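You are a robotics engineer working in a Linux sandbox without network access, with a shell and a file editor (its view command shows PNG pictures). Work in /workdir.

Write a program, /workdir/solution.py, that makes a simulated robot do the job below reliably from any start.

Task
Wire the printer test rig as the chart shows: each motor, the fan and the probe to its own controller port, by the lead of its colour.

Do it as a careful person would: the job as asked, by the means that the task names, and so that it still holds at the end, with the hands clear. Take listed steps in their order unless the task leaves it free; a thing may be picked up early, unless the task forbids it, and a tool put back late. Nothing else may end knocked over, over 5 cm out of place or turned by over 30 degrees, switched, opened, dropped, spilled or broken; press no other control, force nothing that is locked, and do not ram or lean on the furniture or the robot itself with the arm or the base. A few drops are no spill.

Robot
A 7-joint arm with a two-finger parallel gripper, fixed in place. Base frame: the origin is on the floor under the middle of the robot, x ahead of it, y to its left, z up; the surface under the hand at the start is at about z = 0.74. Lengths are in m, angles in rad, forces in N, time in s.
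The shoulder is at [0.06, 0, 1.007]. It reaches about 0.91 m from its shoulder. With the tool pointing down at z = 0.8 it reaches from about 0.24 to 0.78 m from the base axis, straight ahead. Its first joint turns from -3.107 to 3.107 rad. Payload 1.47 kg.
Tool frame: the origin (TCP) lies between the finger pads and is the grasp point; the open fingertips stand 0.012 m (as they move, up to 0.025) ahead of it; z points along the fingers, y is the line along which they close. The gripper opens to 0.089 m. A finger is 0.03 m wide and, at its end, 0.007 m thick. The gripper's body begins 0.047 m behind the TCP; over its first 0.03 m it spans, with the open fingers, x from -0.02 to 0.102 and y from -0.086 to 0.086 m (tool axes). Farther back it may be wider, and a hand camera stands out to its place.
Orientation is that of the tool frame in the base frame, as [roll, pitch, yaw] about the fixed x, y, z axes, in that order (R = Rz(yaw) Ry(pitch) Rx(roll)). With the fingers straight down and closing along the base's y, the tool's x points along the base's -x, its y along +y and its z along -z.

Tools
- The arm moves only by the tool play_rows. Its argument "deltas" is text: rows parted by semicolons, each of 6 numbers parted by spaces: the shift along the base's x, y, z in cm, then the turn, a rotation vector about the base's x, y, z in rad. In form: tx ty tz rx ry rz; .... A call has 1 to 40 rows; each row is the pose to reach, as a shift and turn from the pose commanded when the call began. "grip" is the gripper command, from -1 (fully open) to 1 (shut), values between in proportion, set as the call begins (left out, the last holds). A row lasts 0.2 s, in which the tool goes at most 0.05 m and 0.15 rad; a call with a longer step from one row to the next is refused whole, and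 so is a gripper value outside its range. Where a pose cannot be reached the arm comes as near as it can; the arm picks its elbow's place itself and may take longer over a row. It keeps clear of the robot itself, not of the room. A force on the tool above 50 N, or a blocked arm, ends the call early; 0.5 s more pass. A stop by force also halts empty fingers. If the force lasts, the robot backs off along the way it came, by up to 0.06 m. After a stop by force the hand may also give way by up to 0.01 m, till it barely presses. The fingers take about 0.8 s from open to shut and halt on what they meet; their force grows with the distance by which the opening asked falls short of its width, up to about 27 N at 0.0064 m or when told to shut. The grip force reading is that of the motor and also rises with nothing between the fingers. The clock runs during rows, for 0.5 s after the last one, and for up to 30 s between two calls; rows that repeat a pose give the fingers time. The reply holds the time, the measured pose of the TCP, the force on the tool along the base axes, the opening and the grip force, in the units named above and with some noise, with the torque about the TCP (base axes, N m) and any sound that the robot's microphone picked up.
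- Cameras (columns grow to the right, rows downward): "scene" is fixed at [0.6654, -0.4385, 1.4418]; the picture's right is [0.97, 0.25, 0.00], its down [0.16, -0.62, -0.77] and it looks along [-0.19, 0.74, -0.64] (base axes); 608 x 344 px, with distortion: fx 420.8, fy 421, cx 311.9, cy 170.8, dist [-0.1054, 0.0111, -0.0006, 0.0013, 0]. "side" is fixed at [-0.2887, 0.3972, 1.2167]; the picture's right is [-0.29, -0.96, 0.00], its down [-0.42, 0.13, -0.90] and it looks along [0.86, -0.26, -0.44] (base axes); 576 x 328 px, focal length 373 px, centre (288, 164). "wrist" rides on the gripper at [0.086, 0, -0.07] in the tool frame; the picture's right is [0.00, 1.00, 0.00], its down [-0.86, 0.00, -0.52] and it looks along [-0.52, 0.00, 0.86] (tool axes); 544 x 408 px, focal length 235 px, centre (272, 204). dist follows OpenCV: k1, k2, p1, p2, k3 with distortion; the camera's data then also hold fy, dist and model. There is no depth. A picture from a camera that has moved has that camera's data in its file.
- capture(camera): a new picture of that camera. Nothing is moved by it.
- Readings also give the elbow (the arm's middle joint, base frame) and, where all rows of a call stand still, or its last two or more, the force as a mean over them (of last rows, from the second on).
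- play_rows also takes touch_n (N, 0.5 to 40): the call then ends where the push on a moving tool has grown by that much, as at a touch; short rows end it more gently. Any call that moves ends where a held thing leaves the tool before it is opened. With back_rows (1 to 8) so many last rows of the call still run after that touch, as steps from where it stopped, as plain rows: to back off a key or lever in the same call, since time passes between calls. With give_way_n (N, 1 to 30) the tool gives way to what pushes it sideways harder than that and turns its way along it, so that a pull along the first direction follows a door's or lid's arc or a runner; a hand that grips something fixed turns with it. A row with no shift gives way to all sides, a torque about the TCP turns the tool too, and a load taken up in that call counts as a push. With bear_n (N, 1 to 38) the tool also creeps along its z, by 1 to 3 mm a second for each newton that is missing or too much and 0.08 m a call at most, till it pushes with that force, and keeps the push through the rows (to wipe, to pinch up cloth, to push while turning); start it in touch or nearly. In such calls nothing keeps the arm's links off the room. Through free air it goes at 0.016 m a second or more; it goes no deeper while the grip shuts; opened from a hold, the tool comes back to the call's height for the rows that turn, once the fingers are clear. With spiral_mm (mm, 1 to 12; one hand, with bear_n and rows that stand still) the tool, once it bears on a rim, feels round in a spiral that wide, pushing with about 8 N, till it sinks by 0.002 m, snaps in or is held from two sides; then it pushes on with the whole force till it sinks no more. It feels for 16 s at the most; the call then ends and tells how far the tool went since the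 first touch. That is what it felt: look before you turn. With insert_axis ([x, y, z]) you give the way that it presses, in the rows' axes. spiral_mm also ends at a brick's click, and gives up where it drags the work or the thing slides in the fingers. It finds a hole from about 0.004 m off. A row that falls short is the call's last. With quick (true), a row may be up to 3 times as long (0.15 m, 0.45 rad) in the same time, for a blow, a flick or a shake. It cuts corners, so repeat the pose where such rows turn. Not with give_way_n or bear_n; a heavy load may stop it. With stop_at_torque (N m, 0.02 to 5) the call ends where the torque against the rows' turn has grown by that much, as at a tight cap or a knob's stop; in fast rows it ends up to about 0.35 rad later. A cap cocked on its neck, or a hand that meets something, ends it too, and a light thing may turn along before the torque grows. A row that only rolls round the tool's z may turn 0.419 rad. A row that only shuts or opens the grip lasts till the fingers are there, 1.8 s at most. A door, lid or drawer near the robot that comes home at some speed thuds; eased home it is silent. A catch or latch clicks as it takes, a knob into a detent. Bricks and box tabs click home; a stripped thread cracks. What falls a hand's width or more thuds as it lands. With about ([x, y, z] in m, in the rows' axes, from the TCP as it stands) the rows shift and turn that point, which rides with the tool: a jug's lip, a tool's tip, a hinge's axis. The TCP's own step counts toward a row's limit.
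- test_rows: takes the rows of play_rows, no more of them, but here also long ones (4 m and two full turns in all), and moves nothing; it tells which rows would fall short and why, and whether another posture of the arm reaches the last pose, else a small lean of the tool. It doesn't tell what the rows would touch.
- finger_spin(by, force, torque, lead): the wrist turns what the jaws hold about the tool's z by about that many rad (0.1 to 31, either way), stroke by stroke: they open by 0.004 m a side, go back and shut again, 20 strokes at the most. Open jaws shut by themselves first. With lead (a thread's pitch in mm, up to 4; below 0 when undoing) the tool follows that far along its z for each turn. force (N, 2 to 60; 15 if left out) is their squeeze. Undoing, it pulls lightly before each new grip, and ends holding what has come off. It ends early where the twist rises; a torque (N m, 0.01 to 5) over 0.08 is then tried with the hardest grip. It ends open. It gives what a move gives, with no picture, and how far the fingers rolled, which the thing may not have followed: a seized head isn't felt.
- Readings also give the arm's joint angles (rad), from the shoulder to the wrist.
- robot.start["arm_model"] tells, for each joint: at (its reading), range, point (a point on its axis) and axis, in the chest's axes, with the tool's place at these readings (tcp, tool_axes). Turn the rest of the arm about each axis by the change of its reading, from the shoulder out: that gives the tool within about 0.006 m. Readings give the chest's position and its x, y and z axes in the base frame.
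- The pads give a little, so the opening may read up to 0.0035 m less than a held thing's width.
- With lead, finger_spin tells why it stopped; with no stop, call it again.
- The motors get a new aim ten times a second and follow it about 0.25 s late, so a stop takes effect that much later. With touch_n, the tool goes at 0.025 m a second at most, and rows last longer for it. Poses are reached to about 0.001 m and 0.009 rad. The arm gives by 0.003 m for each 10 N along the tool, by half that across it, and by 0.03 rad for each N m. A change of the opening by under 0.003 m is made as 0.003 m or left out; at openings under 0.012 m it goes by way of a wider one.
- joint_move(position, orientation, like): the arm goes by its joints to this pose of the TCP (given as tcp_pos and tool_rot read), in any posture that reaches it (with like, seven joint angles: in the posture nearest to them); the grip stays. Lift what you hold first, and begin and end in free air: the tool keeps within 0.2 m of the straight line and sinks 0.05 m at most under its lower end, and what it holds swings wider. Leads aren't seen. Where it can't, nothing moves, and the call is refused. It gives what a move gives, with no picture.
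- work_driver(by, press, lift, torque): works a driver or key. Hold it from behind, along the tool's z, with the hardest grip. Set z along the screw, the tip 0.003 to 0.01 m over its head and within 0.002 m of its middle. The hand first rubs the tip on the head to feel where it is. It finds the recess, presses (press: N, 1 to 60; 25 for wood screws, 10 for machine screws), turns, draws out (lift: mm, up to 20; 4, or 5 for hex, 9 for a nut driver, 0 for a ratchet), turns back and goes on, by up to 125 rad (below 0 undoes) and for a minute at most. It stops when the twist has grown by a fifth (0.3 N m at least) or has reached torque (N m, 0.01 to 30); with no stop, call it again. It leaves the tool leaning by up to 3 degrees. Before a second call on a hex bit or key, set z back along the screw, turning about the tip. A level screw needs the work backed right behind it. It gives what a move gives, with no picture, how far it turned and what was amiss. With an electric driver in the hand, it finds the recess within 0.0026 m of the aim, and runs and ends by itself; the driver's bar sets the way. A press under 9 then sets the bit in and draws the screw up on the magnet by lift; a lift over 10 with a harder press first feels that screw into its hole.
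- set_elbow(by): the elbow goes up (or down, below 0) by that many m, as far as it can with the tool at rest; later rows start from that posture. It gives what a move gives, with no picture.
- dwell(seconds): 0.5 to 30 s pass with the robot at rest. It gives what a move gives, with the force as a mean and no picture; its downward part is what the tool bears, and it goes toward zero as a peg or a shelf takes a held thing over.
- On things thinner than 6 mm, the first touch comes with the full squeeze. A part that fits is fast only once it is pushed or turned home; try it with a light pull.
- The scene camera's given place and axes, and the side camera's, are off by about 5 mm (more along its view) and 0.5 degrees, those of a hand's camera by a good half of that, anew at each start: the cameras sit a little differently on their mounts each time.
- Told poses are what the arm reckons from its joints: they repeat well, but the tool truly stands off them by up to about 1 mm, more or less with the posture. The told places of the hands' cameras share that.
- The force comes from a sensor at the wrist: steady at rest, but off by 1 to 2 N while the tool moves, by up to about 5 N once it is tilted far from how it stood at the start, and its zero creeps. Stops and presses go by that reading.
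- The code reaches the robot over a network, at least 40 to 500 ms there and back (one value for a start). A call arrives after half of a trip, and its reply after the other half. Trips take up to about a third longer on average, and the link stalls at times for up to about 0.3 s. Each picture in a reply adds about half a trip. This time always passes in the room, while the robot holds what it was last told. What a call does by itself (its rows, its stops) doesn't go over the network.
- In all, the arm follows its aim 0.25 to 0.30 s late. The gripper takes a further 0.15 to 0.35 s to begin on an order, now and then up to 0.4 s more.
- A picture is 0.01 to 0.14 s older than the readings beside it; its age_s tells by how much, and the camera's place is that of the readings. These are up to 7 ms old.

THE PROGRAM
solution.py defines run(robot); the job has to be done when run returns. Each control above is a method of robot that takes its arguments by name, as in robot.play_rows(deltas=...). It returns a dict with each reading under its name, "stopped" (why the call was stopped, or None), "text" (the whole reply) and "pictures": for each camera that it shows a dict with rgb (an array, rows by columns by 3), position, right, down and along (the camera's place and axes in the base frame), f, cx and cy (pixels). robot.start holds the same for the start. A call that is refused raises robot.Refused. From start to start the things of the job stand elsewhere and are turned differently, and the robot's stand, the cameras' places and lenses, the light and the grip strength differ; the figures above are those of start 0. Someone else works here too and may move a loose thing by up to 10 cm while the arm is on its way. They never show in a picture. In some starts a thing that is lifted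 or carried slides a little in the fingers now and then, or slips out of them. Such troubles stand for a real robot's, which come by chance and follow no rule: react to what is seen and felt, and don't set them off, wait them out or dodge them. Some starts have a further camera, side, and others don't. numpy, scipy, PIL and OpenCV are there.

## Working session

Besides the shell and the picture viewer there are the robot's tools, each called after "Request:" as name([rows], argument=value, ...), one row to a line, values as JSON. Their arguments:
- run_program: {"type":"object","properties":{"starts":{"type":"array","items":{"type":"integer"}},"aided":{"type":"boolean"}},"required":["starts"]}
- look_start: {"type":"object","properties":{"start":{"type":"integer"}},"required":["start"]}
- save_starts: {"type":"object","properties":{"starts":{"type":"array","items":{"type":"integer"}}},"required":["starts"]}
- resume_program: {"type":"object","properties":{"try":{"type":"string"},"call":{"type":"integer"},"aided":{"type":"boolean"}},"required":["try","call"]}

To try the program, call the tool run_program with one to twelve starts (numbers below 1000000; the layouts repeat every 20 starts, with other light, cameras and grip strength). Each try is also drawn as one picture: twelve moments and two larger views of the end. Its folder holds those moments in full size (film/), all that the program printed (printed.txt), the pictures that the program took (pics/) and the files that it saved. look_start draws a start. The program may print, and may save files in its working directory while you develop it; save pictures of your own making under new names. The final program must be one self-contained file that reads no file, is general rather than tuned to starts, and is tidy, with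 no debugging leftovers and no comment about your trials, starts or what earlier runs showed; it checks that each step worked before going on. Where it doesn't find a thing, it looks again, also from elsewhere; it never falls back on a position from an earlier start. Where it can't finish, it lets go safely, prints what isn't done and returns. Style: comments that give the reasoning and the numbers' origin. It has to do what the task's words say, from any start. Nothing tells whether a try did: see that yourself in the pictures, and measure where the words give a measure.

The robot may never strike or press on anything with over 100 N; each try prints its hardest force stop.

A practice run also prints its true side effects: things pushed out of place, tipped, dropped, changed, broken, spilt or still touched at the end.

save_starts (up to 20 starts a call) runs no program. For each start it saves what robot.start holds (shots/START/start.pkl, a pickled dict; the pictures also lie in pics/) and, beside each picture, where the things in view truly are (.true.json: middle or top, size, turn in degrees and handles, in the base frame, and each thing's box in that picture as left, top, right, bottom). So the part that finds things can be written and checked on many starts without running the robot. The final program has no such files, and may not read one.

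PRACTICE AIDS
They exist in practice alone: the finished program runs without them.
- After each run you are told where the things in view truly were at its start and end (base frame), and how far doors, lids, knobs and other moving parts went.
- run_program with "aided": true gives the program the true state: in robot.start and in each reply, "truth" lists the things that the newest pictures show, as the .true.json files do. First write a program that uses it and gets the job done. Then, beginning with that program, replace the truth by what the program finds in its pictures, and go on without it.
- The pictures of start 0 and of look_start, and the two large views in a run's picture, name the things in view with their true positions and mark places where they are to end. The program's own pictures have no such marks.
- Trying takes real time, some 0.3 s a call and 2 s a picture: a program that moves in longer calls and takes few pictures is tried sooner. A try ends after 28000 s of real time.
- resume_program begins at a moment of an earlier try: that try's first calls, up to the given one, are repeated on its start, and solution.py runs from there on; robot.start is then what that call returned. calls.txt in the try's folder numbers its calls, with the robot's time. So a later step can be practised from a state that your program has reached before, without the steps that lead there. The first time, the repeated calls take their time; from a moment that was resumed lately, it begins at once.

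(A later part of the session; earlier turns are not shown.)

```bash
cd /workdir && cat src/a_model.py src/b_arm.py && cat src/z_dev.py src/y_log.py tc.py lg.py mos2.py cal.py
```

```text
"""Wire the printer test rig: six leads, each from its device to its controller port."""
from collections import namedtuple
from itertools import cycle

import cv2
import numpy as np
from scipy.optimize import least_squares
from scipy.spatial.transform import Rotation

# ---------------------------------------------------------------------------- the things
# Lengths are in m. Those of the rig and the plugs are measured in rectified close-ups.
# Rig frame: origin on the bench under the middle of the controller's front, x into the
# sockets, y to the left, z up. All seven fronts lie in the plane x = 0.

# The chart, line by line: lead -> (name, y of its controller port, y of its device).
CHART = {'red': ('X', 0.085, 0.310), 'green': ('Y', 0.051, 0.235), 'blue': ('Z', 0.017, 0.160),
         'yellow': ('E', -0.017, -0.160), 'black': ('FAN', -0.051, -0.235),
         'white': ('PROBE', -0.085, -0.310)}
# How the labels' colour bars look (sRGB); matching is blind to gain and offset.
BAR = {'red': (175, 35, 35), 'green': (45, 135, 65), 'blue': (45, 75, 175),
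       'yellow': (215, 175, 40), 'black': (35, 35, 35), 'white': (225, 225, 220)}
ROUND_HOLE = {'black': 0.0061, 'white': 0.0041}     # diameters; the others are oblong
SOCKETS = [(colour, end) for colour in CHART for end in ('port', 'device')]
SOCKET_Z, FRONT_LABEL_Z, RIG_TOP, TOP_LABEL_X = 0.026, 0.0108, 0.0424, 0.0147
BENCH_Z = 0.74                                      # as told; refined by sight and touch

# Tool frame: where the nearly shut fingers end, and how wide and thick they are there.
TIP_Z, FINGER_HALF, FINGER_THICK, FULL_OPEN = 0.025, 0.015, 0.007, 0.089
GAP = 0.0035            # between each open finger and the plug


def socket_y(socket):
    colour, end = socket
    return CHART[colour][1 if end == 'port' else 2]


class Trouble(Exception):
    """A step did not work; the text says what was seen or felt."""


# ---------------------------------------------------------------------------- geometry

def frame(x=0.0, y=0.0, z=0.0, yaw=0.0, pitch=0.0, roll=0.0):
    """A pose as a 4 x 4 matrix. Positive pitch dips the x axis."""
    pose = np.eye(4)
    pose[:3, :3] = Rotation.from_euler('xyz', [roll, pitch, yaw]).as_matrix()
    pose[:3, 3] = x, y, z
    return pose


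def apply(pose, points):
    return np.asarray(points, float) @ pose[:3, :3].T + pose[:3, 3]


def inverse(pose):
    return np.linalg.inv(pose)


def raised(pose, by):
    return frame(z=by) @ pose


def wrap(angle):
    return (angle + np.pi) % (2 * np.pi) - np.pi


def yaw_of(pose):
    """The heading of a pose's x axis, from its y axis, so that pitch does not enter."""
    return np.arctan2(-pose[0, 1], pose[1, 1])


def turn_between(a, b):
    return Rotation.from_matrix(b[:3, :3] @ a[:3, :3].T).as_rotvec()


def hand(lean=0.0):
    """The tool with fingers down and camera behind; lean tips the fingers forward."""
    return frame(pitch=np.pi - lean)


def corners(xs, ys, zs):
    return np.array([(x, y, z) for x in xs for y in ys for z in zs], float)


# ---------------------------------------------------------------------------- the arm

class Arm:
    """Moves by poses in the base frame and keeps the latest readings."""

    def __init__(self, robot):
        self.robot = robot
        self.state = robot.start
        self.clicks = 0
        model = robot.start['arm_model']
        joints = np.array(model['point'])
        self.shoulder = joints[1] + robot.start['chest position']
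        # Joint 6 lies wrist_back behind the TCP and wrist_side off the tool's axis.
        along = np.array(model['tool_axes'][2])
        to_wrist = joints[5] - model['tcp']
        self.wrist_back = -to_wrist @ along
        self.wrist_side = np.linalg.norm(to_wrist + self.wrist_back * along)
        self.stretch = (np.linalg.norm(joints[3] - joints[1])
                        + np.linalg.norm(joints[5] - joints[3]))
        self.park_spot = self.pose[:3, 3].copy()

    @property
    def pose(self):
        roll, pitch, yaw = self.state['tool_rot']
        return frame(*self.state['tcp_pos'], yaw, pitch, roll)

    @property
    def opening(self):
        return self.state['gripper_width']

    @property
    def force(self):
        return np.array(self.state['wrist_force'], float)

    def slack(self, pose):
        """How much farther out the wrist could go at this pose of the tool."""
        along = pose[:3, 2]
        wrist = pose[:3, 3] - self.wrist_back * along - self.shoulder
        ahead = wrist @ along
        aside = np.linalg.norm(wrist - ahead * along) - self.wrist_side
        return self.stretch - np.hypot(ahead, aside)

    def twist(self, pose):
        """The hand's heading against the direction in which the arm reaches out."""
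        x, y = pose[:2, 3] - self.shoulder[:2]
        return wrap(yaw_of(pose) - np.arctan2(y, x))

    def winding(self, path):
        """How far joint 7 gets from the middle of its range along a path; its limit is near pi."""
        turns = np.unwrap([wrap(self.twist(pose) - np.pi) for pose in path])
        return abs(turns - 2 * np.pi * np.round(turns.mean() / (2 * np.pi))).max()

    def reaching(self, pose):
        """The pose tipped outward about the fingertips, as far as the arm's reach asks for."""
        tips = apply(pose, (0, 0, TIP_Z))
        x, y = tips[:2] - self.shoulder[:2]
        outward = frame(*tips, np.arctan2(y, x))
        for lean in np.arange(0, 0.6, 0.04):
            tipped = outward @ frame(pitch=-lean) @ inverse(outward) @ pose
            if self.slack(tipped) > 0.012:
                break
        return tipped

    def _row(self, target, share=1.0):
        here = self.pose
        row = np.r_[100 * (target[:3, 3] - here[:3, 3]), turn_between(here, target)] * share
        return ' '.join('%.5f' % value for value in row)

    def move(self, target, stride=0.04, rest=1, opening=None, **options):
        """Go straight to a pose, by at most stride a row; returns why it stopped, if it did."""
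        here = self.pose
        steps = max(np.linalg.norm(target[:3, 3] - here[:3, 3]) / stride,
                    np.linalg.norm(turn_between(here, target)) / 0.12)
        steps = int(np.clip(np.ceil(steps), 1, 40 - rest))
        rows = [self._row(target, min(1.0, k / steps)) for k in range(1, steps + rest + 1)]
        if opening is not None:
            options['grip'] = float(np.clip(1 - 2 * opening / FULL_OPEN, -1, 1))
        return self._play(rows, **options)

    def nudge(self, shift):
        """Shift the arm's aim; under load that is not where the tool is."""
        return self._play(['%.5f %.5f %.5f 0 0 0' % tuple(100 * shift)] * 2)

    def _play(self, rows, **options):
        self.state = self.robot.play_rows(deltas='; '.join(rows), **options)
        self.clicks += 'snap' in str(self.state.get('heard'))
        return self.state['stopped']

    def grip(self, opening):
        """Set the fingers; five rows cover their delay and their travel."""
        self.move(self.pose, rest=4, opening=opening)

    def settle(self, target, within=0.0003):
        """A move ends up to 1 mm off its aim, so make up for what the readings show."""
        for _ in range(3):
            if np.linalg.norm(target[:3, 3] - self.pose[:3, 3]) < within:
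                break
            self.move(target)

    def can_follow(self, path):
        reply = self.robot.test_rows(deltas='; '.join(self._row(pose) for pose in path))
        return 'would fall short' not in reply

    def change_posture(self, side):
        """Take a plain posture, elbow up, from which the hand turns left (1) or right (-1).

        Joint 7 meets its two limits just where the hand points away from the shoulder, so
        to get from one side of that heading to the other it has to go the long way round.
        """
        x, y = self.park_spot[:2] - self.shoulder[:2]
        bearing = np.arctan2(y, x)
        # 0.36 m out and 0.33 m up: joint_move's 0.2 m of play stays short of the chart.
        spot = apply(frame(*self.shoulder[:2], BENCH_Z + 0.33, bearing), (0.36, 0, 0))
        wound = np.sign(self.state['joint angles'][6])
        self.move(raised(self.pose, 0.06))
        self.move(frame(*spot, bearing + wound * max(abs(self.twist(self.pose)), 1.0)) @ hand())
        try:
            self.state = self.robot.joint_move(
                position=[float(value) for value in spot],
                orientation=[np.pi, 0.0, float(wrap(bearing + side + np.pi))],
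                like=[float(bearing), -0.3, 0.0, 2.0, 0.0, 1.45, side * (np.pi - 1.0)])
        except self.robot.Refused:
            for twist in (wound * 2.4, side * 2.4, side * 1.0):
                self.move(frame(*spot, bearing + twist) @ hand())

    def prepare(self, path):
        """Bring the arm into a posture from which it can follow the path; says if it can."""
        if min(self.slack(pose) for pose in path) < 0:
            return False
        if self.can_follow(path):
            return True
        twists = [self.twist(pose) for pose in path]
        side = 1 if min(twists) + max(twists) > 0 else -1
        for attempt in (side, -side):
            self.change_posture(attempt)
            if self.can_follow(path):
                return True
        return False

    def travel(self, target, **options):
        """Go to a pose in free air, in whichever posture reaches it; says if it got there."""
        if not self.prepare([target]):
            return False
        stopped = self.move(target, **options)
        if stopped:
            raise Trouble('stopped in free air: %s' % stopped)
        return True



import pickle
np.set_printoptions(precision=3,suppress=True,linewidth=200)
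class Counted:
    def __init__(s,r): s.r=r; s.count=0; s.start=r.start; s.Refused=r.Refused; s.heard=set()
    def __getattr__(s,n):
        f=getattr(s.r,n)
        def g(**k):
            s.count+=1; out=f(**k)
            if isinstance(out,dict):
                if 'passed its limit' in str(out.get('stopped')) or 'block' in str(out.get('stopped')): print('  STOP',s.count,out['stopped'][:100])
                h=str(out.get('heard'))
                if h!='None' and ('snap' not in h or h not in s.heard): s.heard.add(h); print('  heard',s.count,h[:120])
            return out
        return g
def wrap_method(cls,name,before=None,after=None):
    f=getattr(cls,name)
    def g(self,*a,**k):
        if before: before(self,*a,**k)
        r=f(self,*a,**k)
        if after: after(self,r,*a,**k)
        return r
    setattr(cls,name,g)
_n=[0]
def _survey(j,b,shift):
    print('SURVEY',_n[0],round(j.arm.state['time']),'call',j.robot.count,' '.join('%s%.1f'%('*'*(s in j.wired),seat_fill(b.sights,[s[0]],j.seat(s))) for s in SOCKETS)); _n[0]+=1
wrap_method(Job,'survey_all',after=_survey)
wrap_method(Job,'measure_rig',after=lambda j,r,g:(print('rig',j.rig[:3,3],yaw_of(j.rig)),pickle.dump((j.rig,j.fix,j.mount),open('cal.pkl','wb'))))
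wrap_method(Job,'work_on',before=lambda j,r:print('LAY',r.colour,'drag' if not r.length else 'bend' if len(j.open_sockets(r.colour))==2 else 'end',round(np.degrees(r.turn))%180,r.grip[:2,3],round(np.degrees(yaw_of(r.grip))),'->',r.drop[:2,3],round(np.degrees(yaw_of(r.drop))),round(r.length,3),'cost %.2f'%r.cost))
wrap_method(Job,'pinch',after=lambda j,r,o,g:print('  cable',j.arm.opening))
wrap_method(Job,'plug_in',before=lambda j,p,s:print('WIRE',s[1],'call',j.robot.count,apply(inverse(j.rig),body_middle(p))[:2],round(np.degrees(yaw_of(p.pose)))))
wrap_method(Job,'insert',after=lambda j,r,s,seat,hold:print('  insert',r,'%.1f'%(1000*j.depth(seat,hold))))
wrap_method(Job,'push',before=lambda j,seat,hold,z,m:print('  push from %.1f'%(1000*j.depth(seat,hold)),m),after=lambda j,r,seat,hold,z,m:print('  pushed to %.1f'%(1000*j.depth(seat,hold))))
wrap_method(Job,'press_home',before=lambda j,s:print('PRESS',s,j.entered.get(s),'call',j.robot.count))
_run=run
def run(robot):
    try: _run(Counted(robot)); print('DONE')
    except Exception:
        import traceback; print(traceback.format_exc())

_log=open('log.txt','w')
def print(*a):
    _log.write(' '.join(str(x) for x in a)+'\n'); _log.flush()
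# tc.py run:idx,... : planner on saved surveys (nothing wired assumed unless seen)
from tb import *
from mos2 import full,R,mosaic2
def show(V,rig):
    S=[Sight(v,rig) for v in V]; b=Bench(S,rig,np.array([0.06,0,1.0]))
    seat=lambda s:rig@frame(0,socket_y(s),SOCKET_Z)
    wired=[s for s in SOCKETS if seat_fill(S,[s[0]],seat(s))>0.6]
    P={c:find_plugs(S,c,[seat(s) for s in wired if s[0]==c])[:2-sum(s[0]==c for s in wired)] for c in CHART if sum(s[0]==c for s in wired)<2}
    C=b.courses(P); im=paint_bench(b)
    for c,course in C.items():
        r=b.relay(c,course,[s for s in SOCKETS if s[0]==c and s not in wired],Record())
        cv2.polylines(im,[px(b,course)],False,(0,200,200),1)
        cv2.polylines(im,[px(b,apply(r.grip@frame(yaw=r.turn),[(-.015,.016,0),(.015,.016,0),(.015,-.016,0),(-.015,-.016,0)]))],True,COL[c],1)
        if r.length: cv2.polylines(im,[px(b,apply(r.drop,[(r.length-.035,.042,0),(0,.02,0),(0,-.02,0),(r.length-.035,-.042,0)]))],False,COL[c],1)
        else: cv2.arrowedLine(im,tuple(map(int,px(b,r.grip[:2,3]))),tuple(map(int,px(b,r.drop[:2,3]))),COL[c],2)
        print(c[:3]+('>' if not r.length else ''),'%.2f'%r.cost,end='; ')
    print(); return im
if __name__=='__main__':
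    ims=[]
    for a in sys.argv[1:]:
        run,sel=a.split(':'); rig,S=full(R(run))
        for i in sel.split(','): ims.append(show(S[int(i)],rig))
    save('v/a.png',tile(ims,2))
import sys,re
for run in sys.argv[1:]:
    out=[]
    for l in open(run+'/log.txt'):
        l=l.strip(); w=l.split()
        if l.startswith('SURVEY'): out.append(' | '+w[1]); t=w[2]
        elif l.startswith('LAY'): out.append(' '+w[1][:3]+('~' if w[2]=='end' else '>' if w[2]=='drag' else ''))
        elif l.startswith('WIRE'): out.append(' '+w[1][0])
        elif l.startswith('Looking'): out.append(' !'+' '.join(w[2:]).replace('the ','')[:32])
        elif l.startswith('STOP'): out.append(' STOP')
        elif l.startswith('PRESS'): out.append(' PRESS')
        elif l.startswith('heard') and 'snap' not in l: out.append(' H('+' '.join(w[2:])[:25]+')')
        elif l.startswith(('DONE','Not','Traceback','solution.')) or 'Error' in l or 'Refused' in l: out.append(' '+l[:60])
    print(run[-8:],''.join(out),t)
# mos2.py run:idx,idx ... full surveys
from mos import *
def load(run):
    rig,fix,mount=pickle.load(open(run+'/cal.pkl','rb'))
    fs=sorted(glob.glob(run+'/pics/*_wrist.png'),key=lambda f:int(f.split('/')[-1].split('_')[0]))
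    S=[];cur=[]
    for f in fs+[None]:
        ok=False
        if f:
            v=View(pic(f),fix,mount,0.089); v.call=int(f.split('/')[-1].split('_')[0]); ok=abs((inverse(rig)@v.tool)[2,3]-0.2)<0.006
        if cur and (not ok or v.call-cur[-1].call>9 or len(cur)==6): S.append(cur); cur=[]
        if ok: cur.append(v)
    return rig,S
def mosaic2(vs,rig,step=0.0016):
    pts=grid(rig@frame(-0.185,0,0.006,yaw=-np.pi/2,roll=np.pi),spaced(0.41,step),spaced(0.215,step))
    best=np.full(pts.shape[:2],1e9); im=np.zeros(pts.shape,np.uint8)
    for v in vs:
        d=np.linalg.norm(pts-v.pose[:3,3],axis=-1)+v.sample(v.gripper_mask().astype(np.float32),pts,5.0)
        m=d<best; im[m]=v.sample(v.rgb,pts)[m]; best=np.minimum(best,d)
    return im
def full(run):
    rig,fix,mount=pickle.load(open(run+'/cal.pkl','rb'))
    fs=sorted(glob.glob(run+'/pics/*_wrist.png'),key=lambda f:int(f.split('/')[-1].split('_')[0]))
    V=[]
    for f in fs:
        d=json.load(open(f[:-4]+'.json')); d['rgb']=np.zeros((1,1,3),np.uint8); t=inverse(rig)@View(d,fix,mount).tool
        V.append((f,t[:3,3]))
    S=[];i=0
    while i+6<=len(V):
        P=np.array([p for _,p in V[i:i+6]])
        if (abs(P[:,2]-0.2)<0.006).all() and P[0,0]>-0.14 and P[1,0]<-0.2 and P[2,0]<-0.2 and P[5,0]<-0.2:
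            vs=[]
            for f,_ in V[i:i+6]:
                v=View(pic(f),fix,mount,0.089); v.call=int(f.split('/')[-1].split('_')[0]); vs.append(v)
            S.append(vs); i+=6
        else: i+=1
    return rig,S
def R(a): return glob.glob('runs/'+a.replace('s','_start'))[0]
if __name__=='__main__':
    ims=[]
    for a in sys.argv[1:]:
        run,sel=a.split(':'); run=R(run); rig,S=full(run)
        for i in sel.split(','):
            i=min(int(i),len(S)-1)
            im=mosaic2(S[i],rig); cv2.putText(im,'%s #%d call %s'%(run.split('start')[1],i,S[i][0].call),(3,262),0,.5,(0,0,0)); ims.append(im)
    save('v/a.png',tile(ims,3))
# cal.py 019s110 ... : make cal.pkl for a run of the final program
from mos2 import *
for a in sys.argv[1:]:
    run=R(a)
    fs=sorted(glob.glob(run+'/pics/*_wrist.png'),key=lambda f:int(f.split('/')[-1].split('_')[0]))
    mount=pickle.load(open('runs/014_start82/cal.pkl','rb'))[2]
    V=[View(pic(f),None,mount,0.089) for f in fs[:14]]
    hi=[v for v in V[:5] if v.tool[2,3]>1.0]; g=spot_controller(hi[-1])[1]
    lo=[v for v in V if v.tool[2,3]<0.91][:8]
    rig,fix=adjust(lo[:1],g,np.eye(4),(0.012,0.005)); rig,fix=adjust(lo,rig,fix,(0.006,0.003))
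    pickle.dump((rig,fix,mount),open(run+'/cal.pkl','wb')); print(a,rig[:3,3],yaw_of(rig),[s[0].call for s in full(run)[1]])
```

```bash
cd /workdir && cat src/c_view.py src/e_leads.py src/f_find.py; ls runs | tail -30
```

```text
# ---------------------------------------------------------------------------- pictures

class View:
    """One picture and its camera. `fix` corrects the told place of the camera."""

    def __init__(self, picture, fix=None, mount=None, opening=None):
        self.rgb = np.ascontiguousarray(picture['rgb'])
        self.told = np.eye(4)
        axes = np.column_stack([picture['right'], picture['down'], picture['along']])
        self.told[:3, :3] = Rotation.from_matrix(axes).as_matrix()
        self.told[:3, 3] = picture['position']
        self.focal = np.array([picture['f'], picture.get('fy') or picture['f']])
        # The told centre counts from the picture's corner, arrays from the first pixel's middle.
        self.centre = np.array([picture['cx'], picture['cy']]) - 0.5
        self.dist = picture.get('dist')
        self.fix = np.eye(4) if fix is None else fix
        self.tool = None if mount is None else self.told @ inverse(mount)
        self.opening = opening

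    @property
    def pose(self):
        return self.told @ self.fix

    def project(self, points):
        """Pixel positions; points behind the camera land far outside the picture."""
        local = apply(inverse(self.pose), points)
        flat = np.clip(local[..., :2] / np.maximum(local[..., 2:], 1e-3), -20, 20)
        if self.dist is not None:
            # The radial terms suffice for a first fix; they hold out to about 45 degrees.
            square = np.minimum((flat ** 2).sum(-1, keepdims=True), 1.0)
            flat = flat * (1 + self.dist[0] * square + self.dist[1] * square ** 2)
        return self.centre + self.focal * flat

    def hit(self, pixels, z):
        """Where the rays through these pixels meet the level z (for the wrist camera)."""
        flat = (np.asarray(pixels, float) - self.centre) / self.focal
        rays = np.concatenate([flat, np.ones_like(flat[..., :1])], -1) @ self.pose[:3, :3].T
        reach = (z - self.pose[2, 3]) / np.minimum(rays[..., 2:], -1e-3)
        return self.pose[:3, 3] + rays * reach

    def sample(self, image, points, outside=0.0):
        """An image of this view, read at a 2-D array of points in space."""
        pixels = self.project(points).astype(np.float32)
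        return cv2.remap(image, pixels, None, cv2.INTER_LINEAR,
                         borderMode=cv2.BORDER_CONSTANT, borderValue=(outside,) * 4)

    def cover(self, solids, grow=0):
        """The mask of convex solids, each given by its corners."""
        mask = np.zeros(self.rgb.shape[:2], np.uint8)
        for solid in solids:
            hull = cv2.convexHull(np.round(16 * self.project(solid)).astype(np.int32))
            cv2.fillConvexPoly(mask, hull, 1, shift=4)
        if grow:
            mask = cv2.dilate(mask, np.ones((2 * grow + 1,) * 2, np.uint8))
        return mask > 0

    def gripper_mask(self):
        """What the gripper hides: per side the finger, its carrier and its links; the body."""
        if self.tool is None:
            return np.zeros(self.rgb.shape[:2], bool)
        inner = self.opening / 2
        # The tips swing back along an arc as the fingers open, by 13 mm in all.
        tip = TIP_Z - 0.013 * (max(self.opening - 0.015, 0) / 0.074) ** 2
        outlines = ([(0, 0), (0.007, 0), (0, 0.05), (0.010, 0.05)],
                    [(0, 0.018), (0.012, 0.018), (0, 0.045), (0.015, 0.045)],
                    [(0, 0.043), (0.021, 0.043), (0, 0.085), (0.05, 0.085)])
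        solids = [apply(self.tool, [(x, side * (inner + out), tip - back)
                                    for x in (-half, half) for out, back in outline])
                  for side in (1, -1) for outline, half in zip(outlines, (0.016, 0.016, 0.02))]
        mask = self.cover(solids, grow=2)
        mask[int(0.89 * len(mask)):] = True
        return mask


def grid(pose, xs, ys):
    """Points of a pose's x-y plane: columns go along x, rows along y."""
    x, y = np.meshgrid(xs, ys)
    return apply(pose, np.stack([x, y, np.zeros_like(x)], -1))


def spaced(half, step):
    count = int(round(half / step))
    return np.arange(-count, count + 1) * step


# ---------------------------------------------------------------------------- the leads

# Plug frame: origin in the middle of the body's front, x toward the nose, z up.
# Per lead: the body's length, width and height, the nose's length and width, and the length
# and the root radius of the sleeve that guards the cable.
Shape = namedtuple('Shape', 'length width height nose nose_width sleeve sleeve_radius')
SHAPE = dict.fromkeys(CHART, Shape(0.027, 0.015, 0.012, 0.012, 0.012, 0.011, 0.0036))
SHAPE['black'] = Shape(0.026, 0.012, 0.012, 0.010, 0.0055, 0.011, 0.0036)
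SHAPE['white'] = Shape(0.026, 0.012, 0.012, 0.014, 0.0035, 0.011, 0.0036)
CABLE_RADIUS = 0.002
OCTAGON = np.array([(0, np.cos(k * np.pi / 4), np.sin(k * np.pi / 4)) for k in range(8)])


def ramp(value, low, high):
    """0 at low and 1 at high, which may lie either way round."""
    return np.clip((value - low) / (high - low), 0, 1)


def disc(width):
    return cv2.getStructuringElement(cv2.MORPH_ELLIPSE, (width, width))


def lead_colours(view, rig):
    """For each lead, how much each pixel is of its colour (0 to 1); also 'wood'.

    Colours are taken as log ratios to the bench's own, which cancels light and colour cast.
    Each ramp straddles the half-way point between the wood's cluster and the lead's.
    """
    image = cv2.GaussianBlur(view.rgb.astype(np.float32), (0, 0), 0.6) + 8
    bench = view.cover([apply(rig, corners((-0.3, -0.005), (-0.45, 0.45), (0,)))])
    bench &= ~view.gripper_mask()
    wood = np.median(image[bench] if bench.sum() > 5000 else image[:200].reshape(-1, 3), 0)
    red, light, blue = np.moveaxis(np.log(image / wood), -1, 0)
    reddish, bluish = red - light, blue - light
    plain = ramp(abs(reddish + 0.15), 0.45, 0.25) * ramp(bluish, 0.75, 0.6)
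    grey = plain * ramp(bluish, 0.17, 0.35)
    shares = {'red': ramp(reddish, 0.2, 0.45),
              'green': (ramp(reddish + 0.5 * np.maximum(bluish, 0), -0.17, -0.42)
                        * ramp(bluish, 0.5, 0.3)),
              'blue': ramp(bluish, 0.58, 0.82),
              'yellow': ramp(bluish, -0.18, -0.38) * ramp(abs(reddish + 0.05), 0.35, 0.2)}
    # Where a strong colour blends into the wood, the pixels look white or black.
    apart = 1 - cv2.dilate(np.max([shares[name] for name in ('red', 'green', 'blue')], 0), disc(7))
    # From afar the black cable is only a line that is darker than what lies beside it.
    line = ramp(cv2.morphologyEx(red, cv2.MORPH_BLACKHAT, disc(9)), 0.22, 0.47)
    shares['white'] = apart * grey * ramp(light, -0.4, -0.2)
    shares['black'] = apart * np.max([grey * ramp(light, -0.25, -0.45),
                                      plain * ramp(light, -0.8, -1.15),
                                      line * ramp(light, -0.15, -0.3)], 0)
    shares['wood'] = (ramp(abs(bluish), 0.33, 0.23) * ramp(abs(reddish), 0.33, 0.23)
                      * ramp(light, -1.2, -0.9) * (1 - shares['black']))
    return shares


def ring(x, radius):
    return OCTAGON * radius + (x, 0, 0)


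def body_solid(shape, swell=0.0):
    wide, high = shape.width / 2 + swell, shape.height / 2 + swell
    return corners((-shape.length - swell, swell), (-wide, wide), (-high, high))


def plug_solids(shape, swell=0.0):
    """What has the lead's colour, as convex pieces: the body, the sleeve, 8 mm of cable."""
    root, end = -shape.length, -shape.length - shape.sleeve
    thin = CABLE_RADIUS + swell
    return [body_solid(shape, swell),
            np.vstack([ring(root, shape.sleeve_radius + swell), ring(end, thin + 0.0006)]),
            np.vstack([ring(end, thin), ring(end - 0.008, thin)])]


class Outline:
    """Scores poses of a plug by how much of its colour their outline takes in."""
    FINE = 3        # outlines are drawn on pixels this many times finer

    def __init__(self, view, evidence, around):
        self.view = view
        box = view.project(around + corners(*[(-0.04, 0.04)] * 2, (-0.012, 0.012)))
        size = np.array(evidence.shape[::-1])
        self.corner = np.clip(np.floor(box.min(0)), 0, size - 2).astype(int)
        far = np.clip(np.ceil(box.max(0)), self.corner + 2, size).astype(int)
        crop = evidence[self.corner[1]:far[1], self.corner[0]:far[0]].astype(np.float32)
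        self.evidence = cv2.resize(crop, None, fx=self.FINE, fy=self.FINE)
        # Sums are given in mm2 at the plug, so that near and far views can be compared.
        depth = apply(inverse(view.pose), around)[2]
        self.unit = (1000 * depth / view.focal[0] / self.FINE) ** 2

    def mask(self, pose, solids):
        mask = np.zeros(self.evidence.shape, np.uint8)
        for solid in solids:
            fine = (self.view.project(apply(pose, solid)) - self.corner + 0.5) * self.FINE - 0.5
            hull = cv2.convexHull(np.round(16 * np.clip(fine, -9999, 9999)).astype(np.int32))
            cv2.fillConvexPoly(mask, hull, 1, shift=4)
        return mask

    def score(self, pose, solids):
        mask = self.mask(pose, solids)
        return self.unit * cv2.mean(self.evidence, mask)[0] * cv2.countNonZero(mask)


def climb(score, start, steps, rounds=4):
    """Pattern search: try each coordinate's step both ways, and halve the steps when stuck."""
    best, steps = np.array(start, float), np.array(steps, float)
    top = score(best)
    for _ in range(rounds):
        for _ in range(12):
            before = top
            for shift in np.vstack([np.diag(steps), -np.diag(steps)])[np.tile(steps > 0, 2)]:
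                value = score(best + shift)
                if value > top:
                    best, top = best + shift, value
            if top == before:
                break
        steps /= 2
    return best, top




def rig_solids():
    """The controller and the six devices with what stands on them, in the rig frame."""
    solids = [corners((0, 0.11), (-0.109, 0.109), (0, RIG_TOP))]
    for _, _, y in CHART.values():
        solids.append(corners((0, 0.085), (y - 0.027, y + 0.027), (0, RIG_TOP)))
        solids.append(corners((0.03, 0.085), (y - 0.023, y + 0.023), (RIG_TOP, 0.105)))
    return solids


class Sight:
    """A view with its pixels sorted by lead; what the gripper or the rig covers is left out."""

    def __init__(self, view, rig):
        self.view, self.rig = view, rig
        self.colours = lead_colours(view, rig)
        # The gaps between the boxes lie in deep shadow, so the row counts as one block.
        row = corners((0, 0.11), (-0.338, 0.338), (0, RIG_TOP))
        rig_mask = view.cover([apply(rig, solid) for solid in rig_solids() + [row]], grow=1)
        self.clear = ~view.gripper_mask() & ~rig_mask

    def remoteness(self, points):
        """The camera's distance from a 2-D array of points, plus 1 m where it cannot see them."""
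        hidden = self.view.sample(1 - self.clear.astype(np.float32), points, 1.0)
        return np.linalg.norm(points - self.view.pose[:3, 3], axis=-1) + hidden

    def evidence(self, colour, where):
        """+1 for the lead's colour, -1 for bare wood, a little less than 0 for anything else."""
        own = self.colours[colour]
        return np.float32((own - np.maximum(self.colours['wood'], 0.2) * (1 - own)) * where)

    def thick_spots(self, evidence):
        """Places before the rig where the colour is wider than two cables side by side."""
        step = 0.001
        points = grid(self.rig @ frame(-0.16, 0, 0.006), spaced(0.17, step), spaced(0.42, step))
        level = cv2.filter2D(self.view.sample(evidence, points), -1, disc(13) / disc(13).sum())
        level = cv2.GaussianBlur(level, (0, 0), 3)
        peaks = (level > 0.3) & (level >= cv2.dilate(level, np.ones((15, 15), np.uint8)))
        return sorted(zip(level[peaks], points[peaks]), key=lambda spot: -spot[0])[:8]


def tally(sights, names, masks):
    """The share of pixels of the named colours within one mask per sight."""
    masks = [mask & sight.clear for sight, mask in zip(sights, masks)]
    count = sum(mask.sum() for mask in masks)
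    return sum(sight.colours[name][mask].sum() for sight, mask in zip(sights, masks)
               for name in names) / max(count, 20)


# clearness: how much of the body shows the lead's colour, and more if bare wood lies round it.
Plug = namedtuple('Plug', 'colour pose clearness')


def body_middle(plug):
    return apply(plug.pose, (-SHAPE[plug.colour].length / 2, 0, 0))


def fit_plug(sights, evidences, colour, spot):
    """The plug that lies with its body's middle near a spot, or None if that is no plug."""
    shape = SHAPE[colour]
    best_two = np.argsort([sight.remoteness(spot[None, None])[0, 0] for sight in sights])[:2]
    outlines = [Outline(sights[index].view, evidences[index], spot) for index in best_two]
    sights = [sights[index] for index in best_two]

    def pose_of(x):
        return frame(spot[0] + x[0], spot[1] + x[1], spot[2], x[2]) @ frame(shape.length / 2)

    def score(x):
        # Colours bleed or shrink at their edges; a free swell keeps that from shifting the fit.
        pose, solids = pose_of(x), plug_solids(shape, np.clip(x[3], -0.001, 0.0015))
        return sum(outline.score(pose, solids) for outline in outlines)

    start = max(((0, 0, turn, 0) for turn in np.arange(12) * np.pi / 12), key=score)
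    best, _ = climb(score, start, (0.003, 0.003, 0.15, 0), 2)
    # The body looks the same from both ends; only the sleeve and the cable tell them apart.
    fits = [climb(score, best + (0, 0, flip, 0), (0.002, 0.002, 0.08, 0), 2) for flip in (0, np.pi)]
    best, _ = max(fits, key=lambda fit: fit[1])
    pose = pose_of(climb(score, best, (0.001, 0.001, 0.04, 0.0006), 3)[0])

    def masks(solids):
        return [sight.view.cover([apply(pose, solid) for solid in solids]) for sight in sights]

    core = masks([body_solid(shape, -0.0015)])
    halo = [far & ~near for far, near in zip(masks([body_solid(shape, 0.007)]),
                                             masks(plug_solids(shape, 0.002)))]
    fill = tally(sights, [colour], core)
    # A plug is of its own colour but for a cable across it, and wood shows round it.
    wood, own = tally(sights, ['wood'], halo), tally(sights, [colour], halo)
    plausible = fill > 0.5 and tally(sights, ['wood'], core) < 0.15 and wood > 0.15 and own < 0.5
    # What seems to lie right at the rig's front is a label's colour bar.
    if plausible and apply(inverse(sights[0].rig) @ pose, (-shape.length / 2, 0, 0))[0] < -0.01:
        return Plug(colour, pose, fill + 0.3 * (wood > 0.3 and own < 0.25))
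    return None


def find_plugs(sights, colour, known=(), near=None):
    """The loose plugs of a lead, clearest first; those at the known poses are left out."""
    solids = [apply(pose, solid) for pose in known for solid in plug_solids(SHAPE[colour], 0.002)]
    evidences = [sight.evidence(colour, sight.clear & ~sight.view.cover(solids))
                 for sight in sights]
    spots = sorted((spot for sight, evidence in zip(sights, evidences)
                    for spot in sight.thick_spots(evidence)), key=lambda spot: -spot[0])
    tried, plugs = [], []
    for _, spot in spots:
        if any(np.linalg.norm(spot - other) < 0.013 for other in tried):
            continue
        if near is not None and np.linalg.norm(spot - near) > 0.03:
            continue
        plug = fit_plug(sights, evidences, colour, spot)
        tried.append(spot)
        if plug and all(np.linalg.norm(body_middle(plug) - body_middle(other)) > 0.011
                        for other in plugs):
            tried.append(body_middle(plug))
            plugs.append(plug)
    return sorted(plugs, key=lambda plug: -plug.clearness)


def seat_fill(sights, colours, seat):
    """How much of a seated plug's rear end shows these leads' colours, in the two best views."""
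    rear = apply(seat, corners((-0.034, -0.02), (-0.003, 0.003), (-0.002, 0.003)))
    sights = sorted(sights, key=lambda sight: sight.remoteness(rear.mean(0)[None, None])[0, 0])[:2]
    return tally(sights, colours, [sight.view.cover([rear]) for sight in sights])
014_start82
015_start82
016_start82
017_start82
018_start55
019_start100
019_start101
019_start102
019_start103
019_start104
019_start105
019_start106
019_start107
019_start108
019_start109
019_start110
019_start111
020_start110
021_start107
021_start110
021_start112
021_start113
021_start114
021_start115
021_start116
021_start117
021_start118
021_start119
021_start122
021_start130
```

```bash
cd /workdir && python3 lg.py runs/021_start114 runs/021_start112 && head -60 runs/021_start114/log.txt && python3 mos2.py 021s114:0,1,2,3,4,5
```

```text
start114  | 0 red p d !no posture carries plug to its s | 1 red~ d | 2 blu !lead has slipped out of fingers. | 3 yel p d | 4 gre !lead is caught. | 5 gre !fingers did not get cable alone. | 6 blu p d | 7 whi d p !fingers landed on something. | 8 whi~ p | 9 bla p d | 10 gre !fingers did not get cable alone. | 11 gre> | 12 gre !no posture lifts lead. | 13 gre !lead is caught. | 14 gre !lead is caught. | 15 gre !no posture lifts lead. | 16 gre !no posture lifts lead. | 17 gre !no posture lifts lead. | 18 gre !no posture lifts lead. | 19 gre !no posture lifts lead. | 20 gre> | 21 gre !fingers did not get cable alone. | 22 gre p !fingers did not get plug alone. | 23 gre p !fingers landed on something. | 24 gre d !fingers did not get plug alone. | 25 gre d !fingers did not get plug alone. | 26 gre> | 27 gre d p !fingers did not get plug alone. | 28 gre~ p !fingers landed on something. | 29 gre~ p !fingers landed on something. | 30 gre~ p PRESS !plug has fallen out of its socke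 | 31 gre~ !lead is caught. | 32 PRESS STOP | 33 gre~ !lead is caught. | 34 PRESS STOP | 35 gre~ !lead is caught. | 36 PRESS STOP | 37 gre~ !lead is caught. | 38 PRESS STOP | 39 gre~ p !fingers landed on something. Not done: the green lead is not home in the Y port. DONE 3862
start112  | 0 gre d PRESS p | 1 red d p | 2 blu d p | 3 bla d p | 4 yel> | 5 whi p d | 6 yel !fingers did not get cable alone. | 7 yel !fingers did not get cable alone. | 8 yel !fingers did not get cable alone. | 9 yel> | 10 yel !a plug is not to be seen. | 11 yel !no posture lifts lead. | 12 yel !no posture lifts lead. | 13 yel !no posture lifts lead. | 14 yel !no posture lifts lead. | 15 yel !no posture lifts lead. | 16 yel p d !fingers landed on something. | 17 yel~ d | 18 DONE 1941
rig [0.24  0.619 0.741] 1.5725775742868875
SURVEY 0 59 call 54 0.1 0.0 0.0 0.0 0.0 0.0 0.0 0.0 0.0 0.0 0.0 0.0
LAY red bend 83 [-0.234  0.055] 16 -> [-0.32   0.135] 0 0.223 cost 0.41
  cable 0.0036
WIRE port call 76 [-0.14   0.079] 93
  push from -5.8 38
  heard 97 snap
  pushed to -1.0
  insert True -1.0
WIRE device call 106 [-0.129  0.191] 109
Looking again: no posture carries the plug to its socket.
SURVEY 1 219 call 140 *0.9 0.0 0.0 0.0 0.0 0.0 0.0 0.0 0.0 0.0 0.0 0.0
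LAY red end 11 [-0.182  0.168] 23 -> [-0.15  0.31] 0 0.089 cost 0.10
  cable 0.0036
WIRE device call 166 [-0.099  0.317] 126
  push from -1.5 38
  pushed to -0.0
  insert True -0.0
SURVEY 2 341 call 210 *0.9 *0.9 0.0 0.0 0.0 0.0 0.0 0.0 0.0 0.0 0.0 0.0
LAY blue bend 89 [-0.338 -0.095] 7 -> [-0.285  0.11 ] 0 0.223 cost 0.42
  cable 0.0036
Looking again: the lead has slipped out of the fingers.
SURVEY 3 442 call 251 *0.9 *0.9 0.0 0.0 0.0 0.0 0.0 0.0 0.0 0.0 0.0 0.0
LAY yellow bend 87 [-0.264 -0.009] 0 -> [-0.285 -0.03 ] 0 0.223 cost 0.46
  cable 0.0036
WIRE port call 269 [-0.103  0.017] 94
  push from -3.9 38
  pushed to -2.0
  insert True -2.0
WIRE device call 293 [-0.087 -0.088] 80
  push from -7.5 38
  pushed to -3.1
  insert True -3.1
SURVEY 4 621 call 337 *0.9 *0.9 0.0 0.0 0.0 0.0 *1.0 *1.0 0.0 0.0 0.0 0.0
LAY green bend 78 [-0.254  0.327] -31 -> [-0.325  0.18 ] -9 0.223 cost 0.47
  cable 0.0036
Looking again: the lead is caught.
SURVEY 5 690 call 370 *0.9 *0.9 0.0 0.0 0.0 0.0 *1.0 *0.9 0.0 0.0 0.0 0.0
LAY green bend 68 [-0.144  0.527] -3 -> [-0.28   0.155] 0 0.223 cost 0.55
Looking again: the fingers did not get the cable alone.
SURVEY 6 744 call 404 *0.9 *0.9 0.0 0.0 0.0 0.0 *1.0 *0.9 0.0 0.0 0.0 0.0
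LAY blue bend 108 [-0.227  0.168] -133 -> [-0.33  0.07] 0 0.259 cost 0.57
  cable 0.0036
WIRE port call 430 [-0.251  0.152] 109
  insert True -2.8
WIRE device call 453 [-0.213  0.16 ] -158
  insert True 1.3
SURVEY 7 944 call 502 *0.9 *0.8 0.0 0.0 *0.9 *0.7 *1.0 *0.9 0.0 0.0 0.0 0.0
LAY white bend 84 [-0.245 -0.167] 7 -> [-0.36 -0.28] 0 0.223 cost 0.61
  cable 0.0036
WIRE device call 522 [-0.182 -0.341] 92
  push from -5.3 38
  pushed to -0.1
  insert True -0.1
WIRE port call 553 [-0.157 -0.22 ] 120
Looking again: the fingers landed on something.
SURVEY 8 1091 call 584 *0.9 *0.9 0.0 0.0 *0.9 *0.9 *1.0 *0.9 0.0 0.0 0.0 *0.9
LAY white end 10 [-0.199 -0.261] 40 -> [-0.155 -0.085] 0 0.089 cost 0.13
  cable 0.0032
WIRE port call 602 [-0.099 -0.08 ] 125
```

View /workdir/v/a.png

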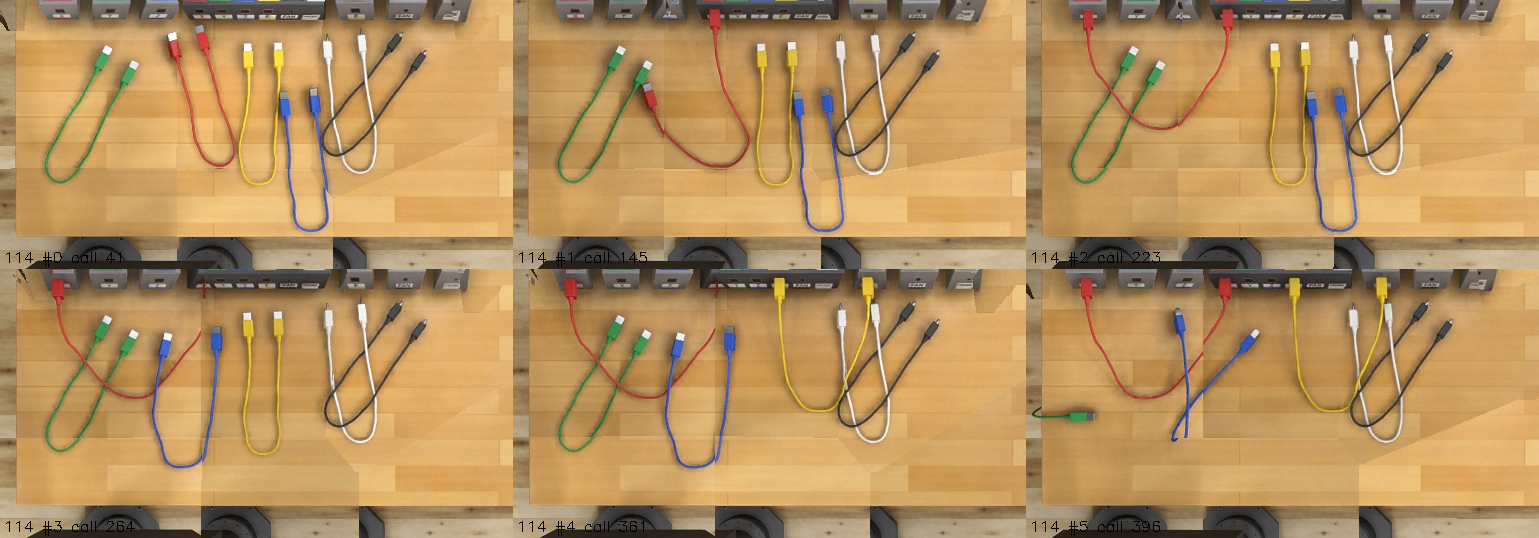

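```bash
cd /workdir && sed -n 60,200p runs/021_start114/log.txt | cut -c1-150; sed -n 335,350p runs/021_start114/calls.txt | cut -c1-330
```

```text
WIRE port call 602 [-0.099 -0.08 ] 125
  push from -8.2 38
  pushed to 2.3
  insert True 2.3
SURVEY 9 1226 call 659 *0.9 *0.9 0.0 0.0 *0.9 *0.9 *1.0 *1.0 0.0 0.0 *0.9 *0.9
LAY black bend 94 [-0.258 -0.176] -13 -> [-0.305 -0.13 ] 0 0.223 cost 0.44
  cable 0.0036
WIRE port call 681 [-0.134 -0.068] 81
  push from -2.7 38
  pushed to -1.7
  insert True -1.7
WIRE device call 710 [-0.122 -0.211] 59
  insert True -0.7
SURVEY 10 1410 call 749 *0.9 *0.9 0.0 0.0 *0.9 *0.9 *1.0 *1.0 *0.9 *0.9 *0.9 *0.9
LAY green bend 67 [-0.165  0.536] 7 -> [-0.33  0.17] 0 0.223 cost 0.65
Looking again: the fingers did not get the cable alone.
SURVEY 11 1456 call 785 *0.9 *0.9 0.0 0.0 *0.9 *0.9 *1.0 *1.0 *0.9 *0.9 *0.9 *0.9
LAY green drag 0 [-0.207  0.385] -94 -> [-0.207  0.245] -94 0.0 cost 0.80
  cable 0.0032
SURVEY 12 1514 call 822 *0.9 *0.9 0.0 0.0 *1.0 *0.9 *1.0 *1.0 *0.9 *0.9 *1.0 *0.9
LAY green bend 73 [-0.191  0.382] -23 -> [-0.325  0.175] 0 0.241 cost 0.63
Looking again: no posture lifts the lead.
SURVEY 13 1570 call 862 *0.9 *0.9 0.0 0.0 *0.9 *0.7 *1.0 *1.0 *0.9 *0.9 *0.9 *0.7
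LAY green bend 69 [-0.201  0.361] 5 -> [-0.33   0.175] 0 0.265 cost 0.76
  cable 0.0028
Looking again: the lead is caught.
SURVEY 14 1656 call 908 *0.9 *0.9 0.0 0.0 *0.9 *0.9 *1.0 *1.0 *0.9 *0.9 *0.9 *0.9
LAY green bend 60 [-0.205  0.324] 45 -> [-0.33  0.06] 26 0.319 cost 1.04
  cable 0.0036
Looking again: the lead is caught.
SURVEY 15 1727 call 945 *0.9 *0.9 0.0 0.0 *0.9 *0.9 *1.0 *1.0 *0.9 *0.9 *1.0 *0.9
LAY green bend 75 [-0.215  0.497] 17 -> [-0.27  0.13] 0 0.223 cost 1.13
Looking again: no posture lifts the lead.
SURVEY 16 1782 call 985 *0.9 *0.9 0.0 0.0 *0.9 *0.7 *1.0 *1.0 *0.9 *0.9 *0.9 *0.8
LAY green bend 94 [-0.197  0.506] -11 -> [-0.275  0.13 ] 0 0.235 cost 1.22
Looking again: no posture lifts the lead.
SURVEY 17 1838 call 1025 *0.9 *0.9 0.0 0.0 *0.9 *0.9 *1.0 *1.0 *0.9 *0.9 *0.9 *0.9
LAY green bend 75 [-0.222  0.496] 19 -> [-0.33   0.195] -9 0.223 cost 1.45
Looking again: no posture lifts the lead.
SURVEY 18 1893 call 1065 *0.9 *0.9 0.0 0.0 *0.9 *0.9 *1.0 *1.0 *0.9 *0.9 *1.0 *0.9
LAY green bend 128 [-0.216  0.521] -37 -> [-0.28  0.16] -9 0.247 cost 1.61
Looking again: no posture lifts the lead.
SURVEY 19 1948 call 1105 *0.9 *0.9 0.0 0.0 *0.9 *0.7 *1.0 *1.0 *0.9 *0.9 *1.0 *0.7
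LAY green bend 103 [-0.198  0.511] -21 -> [-0.275  0.16 ] -9 0.241 cost 1.63
Looking again: no posture lifts the lead.
SURVEY 20 2004 call 1145 *0.9 *0.8 0.0 0.0 *0.9 *0.9 *1.0 *1.0 *0.9 *0.9 *0.9 *0.9
LAY green drag 0 [-0.184  0.349] -44 -> [-0.164  0.209] -44 0.0 cost 1.68
  cable 0.0024
SURVEY 21 2067 call 1182 *0.9 *0.9 0.0 0.0 *0.9 *0.9 *1.0 *1.0 *0.9 *0.9 *0.9 *0.9
LAY green bend 66 [-0.137  0.451] -18 -> [-0.36   0.205] -9 0.259 cost 1.61
Looking again: the fingers did not get the cable alone.
SURVEY 22 2118 call 1216 *0.9 *0.9 0.0 0.0 *0.9 *0.9 *1.0 *1.0 *0.9 *0.9 *0.9 *0.9
LAY green bend 68 [-0.204  0.358] 7 -> [-0.335  0.095] 9 0.295 cost 1.66
  cable 0.0028
WIRE port call 1238 [-0.26   0.049] 132
Looking again: the fingers did not get the plug alone.
SURVEY 23 2284 call 1293 *0.9 *0.9 0.0 0.0 *0.9 *0.7 *1.0 *1.0 *0.9 *0.9 *0.9 *0.8
LAY green bend 87 [-0.36   0.149] -19 -> [-0.275  0.13 ] 0 0.223 cost 1.76
  cable 0.0024
WIRE port call 1317 [-0.192  0.079] 171
Looking again: the fingers landed on something.
SURVEY 24 2432 call 1367 *0.9 *0.9 0.0 0.0 *0.9 *0.9 *1.0 *0.9 *0.9 *0.9 *0.9 *0.9
LAY green bend 82 [-0.323  0.118] 10 -> [-0.33   0.195] -9 0.223 cost 1.85
  cable 0.0024
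WIRE device call 1389 [-0.225  0.231] 45
Looking again: the fingers did not get the plug alone.
SURVEY 25 2555 call 1431 *0.9 *0.8 0.0 0.0 *0.9 *0.9 *1.0 *1.0 *0.9 *0.8 *1.0 *0.9
LAY green bend 76 [-0.375  0.202] 0 -> [-0.275  0.1  ] 9 0.223 cost 1.95
  cable 0.0032
WIRE device call 1453 [-0.049  0.046] -114
Looking again: the fingers did not get the plug alone.
SURVEY 26 2712 call 1511 *0.9 *0.9 0.0 0.0 *0.9 *0.7 *1.0 *1.0 *0.9 *0.8 *0.9 *0.7
LAY green drag 0 [-0.078  0.164] -114 -> [-0.218  0.204] -114 0.0 cost 1.86
  cable 0.0028
SURVEY 27 2774 call 1550 *0.9 *0.9 0.3 0.0 *0.9 *0.7 *1.0 *1.0 *0.9 *0.9 *0.9 *0.5
LAY green bend 85 [-0.117  0.177] -125 -> [-0.345  0.12 ] 9 0.295 cost 1.86
  cable 0.0024
WIRE device call 1576 [-0.266  0.177] 81
  insert True -0.2
WIRE port call 1598 [-0.238  0.093] 92
Looking again: the fingers did not get the plug alone.
SURVEY 28 2955 call 1645 *0.9 *0.8 0.0 *0.9 *0.9 *0.8 *1.0 *0.9 *0.9 *0.8 *0.9 *0.9
LAY green end 117 [-0.266  0.09 ] -41 -> [-0.175  0.025] 0 0.089 cost 1.73
  cable 0.0032
WIRE port call 1663 [-0.126  0.009] 92
Looking again: the fingers landed on something.
SURVEY 29 3072 call 1713 *0.9 *0.8 0.0 *0.9 *1.0 *0.9 *1.0 *1.0 *0.9 *0.9 *1.0 *0.9
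LAY green end 120 [-0.175  0.023] -13 -> [-0.195  0.02 ] 0 0.089 cost 1.83
  cable 0.0032
WIRE port call 1731 [-0.148  0.003] 83
Looking again: the fingers landed on something.
SURVEY 30 3184 call 1781 *0.9 *0.9 0.0 *0.9 *0.9 *0.7 *1.0 *1.0 *0.9 *0.9 *0.9 *0.7
LAY green end 117 [-0.194  0.024] -22 -> [-0.15  0.01] 0 0.089 cost 1.94
  cable 0.0032
WIRE port call 1799 [-0.112 -0.027] 62
  push from -4.6 38
  pushed to 4.3
  insert False 4.3
PRESS ('green', 'port') False call 1843
Looking again: the plug has fallen out of its socket.
SURVEY 31 3354 call 1876 *0.9 *0.9 0.5 *0.9 *0.9 *0.9 *1.0 *1.0 *0.9 *0.9 *0.9 *0.9
LAY green end 144 [-0.075  0.048] 9 -> [-0.215  0.02 ] 0 0.083 cost 2.37
  cable 0.0032
Looking again: the lead is caught.
SURVEY 32 3410 call 1915 *0.9 *0.8 0.8 *0.9 *0.9 *0.9 *1.0 *1.0 *0.9 *0.9 *1.0 *0.9
PRESS ('green', 'device') True call 1915
  push from 2.5 43
  STOP 1942 stopped in row 2: the arm was blocked (hand on something outside); the commanded pose is now the mea
  pushed to 1.8
SURVEY 33 3477 call 1967 *0.9 *0.9 0.8 *0.9 *0.9 *0.9 *1.0 *1.0 *0.9 *0.8 *1.0 *0.9
LAY green end 133 [-0.144  0.115] -28 -> [-0.2   0.27] -34 0.185 cost 2.71
  cable 0.0024
Looking again: the lead is caught.
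SURVEY 34 3539 call 2004 *0.9 *0.8 0.0 *0.9 *0.9 *0.7 *1.0 *1.0 *0.9 *0.9 *0.9 *0.7
PRESS ('green', 'device') True call 2004
  push from 2.2 43
  STOP 2031 stopped in row 2: the arm was blocked (hand on something outside); the commanded pose is now the mea
  pushed to 2.0
SURVEY 35 3606 call 2056 *0.9 *0.9 0.0 *0.9 *0.9 *0.7 *1.0 *1.0 *0.9 *0.9 *0.9 *0.8
LAY green end 145 [-0.16   0.085] 13 -> [-0.19   0.045] -9 0.119 cost 2.41
  cable 0.0032
Looking again: the lead is caught.
SURVEY 36 3671 call 2095 *0.9 *0.9 0.0 *0.9 *0.9 *0.9 *1.0 *1.0 *0.9 *0.9 *0.9 *0.9
PRESS ('green', 'device') True call 2095
  push from 2.3 43
  STOP 2122 stopped in row 2: the arm was blocked (hand on something outside); the commanded pose is now the mea
  pushed to 1.9
SURVEY 37 3739 call 2147 *0.9 *0.8 0.0 *0.9 *0.9 *0.9 *1.0 *0.9 *0.9 *0.9 *0.9 *0.9
LAY green end 150 [-0.121  0.074] 28 -> [-0.155  0.03 ] 0 0.077 cost 2.58
  cable 0.0036
Looking again: the lead is caught.
SURVEY 38 3796 call 2186 *0.9 *0.8 0.0 *0.9 *0.9 *0.9 *1.0 *1.0 *0.9 *0.9 *1.0 *0.9
PRESS ('green', 'device') True call 2186
  push from 2.4 43
  STOP 2213 stopped in row 2: the arm was blocked (hand on something outside); the commanded pose is now the mea
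  pushed to 1.7
SURVEY 39 3862 call 2238 *0.9 *0.8 0.0 *0.9 *0.9 *0.9 *1.0 *1.0 *0.9 *0.9 *1.0 *0.9
LAY green end 171 [-0.173  0.101] -10 -> [-0.185  0.055] -17 0.131 cost 2.49
  cable 0.0036
WIRE port call 2256 [-0.089  0.042] 100
Looking again: the fingers landed on something.
335 617.4 s test_rows
336 620.6 s play_rows
337 620.7 s capture
338 624.8 s test_rows
339 629.6 s play_rows
340 631.0 s play_rows
341 633.3 s play_rows
342 634.4 s play_rows
343 636.6 s play_rows
344 637.7 s play_rows
345 649.3 s play_rows
346 659.9 s play_rows
347 661.9 s play_rows
348 663.6 s play_rows
349 663.7 s test_rows
350 668.5 s play_rows
```

```bash
cd /workdir && python3 mos2.py 021s114:12,14,22,23,24,27,28,29,31,33,35,39 && grep -h "Looking" runs/0{1[4-9],2}*/log.txt runs/019*/printed.txt 2>/dev/null | sort | uniq -c | sort -rn
```

```text
     23 Looking again: the lead is caught.
     19 Looking again: the fingers did not get the cable alone.
     11 Looking again: no posture lifts the lead.
      9 Looking again: the fingers landed on something.
      7 Looking again: a plug does not lie free.
      5 Looking again: the fingers did not get the plug alone.
      3 Looking again: the lead has slipped out of the fingers.
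      3 Looking again: no posture carries the plug to its socket.
      2 Looking again: a plug is not to be seen.
      1 Looking again: the plug has fallen out of its socket.
```

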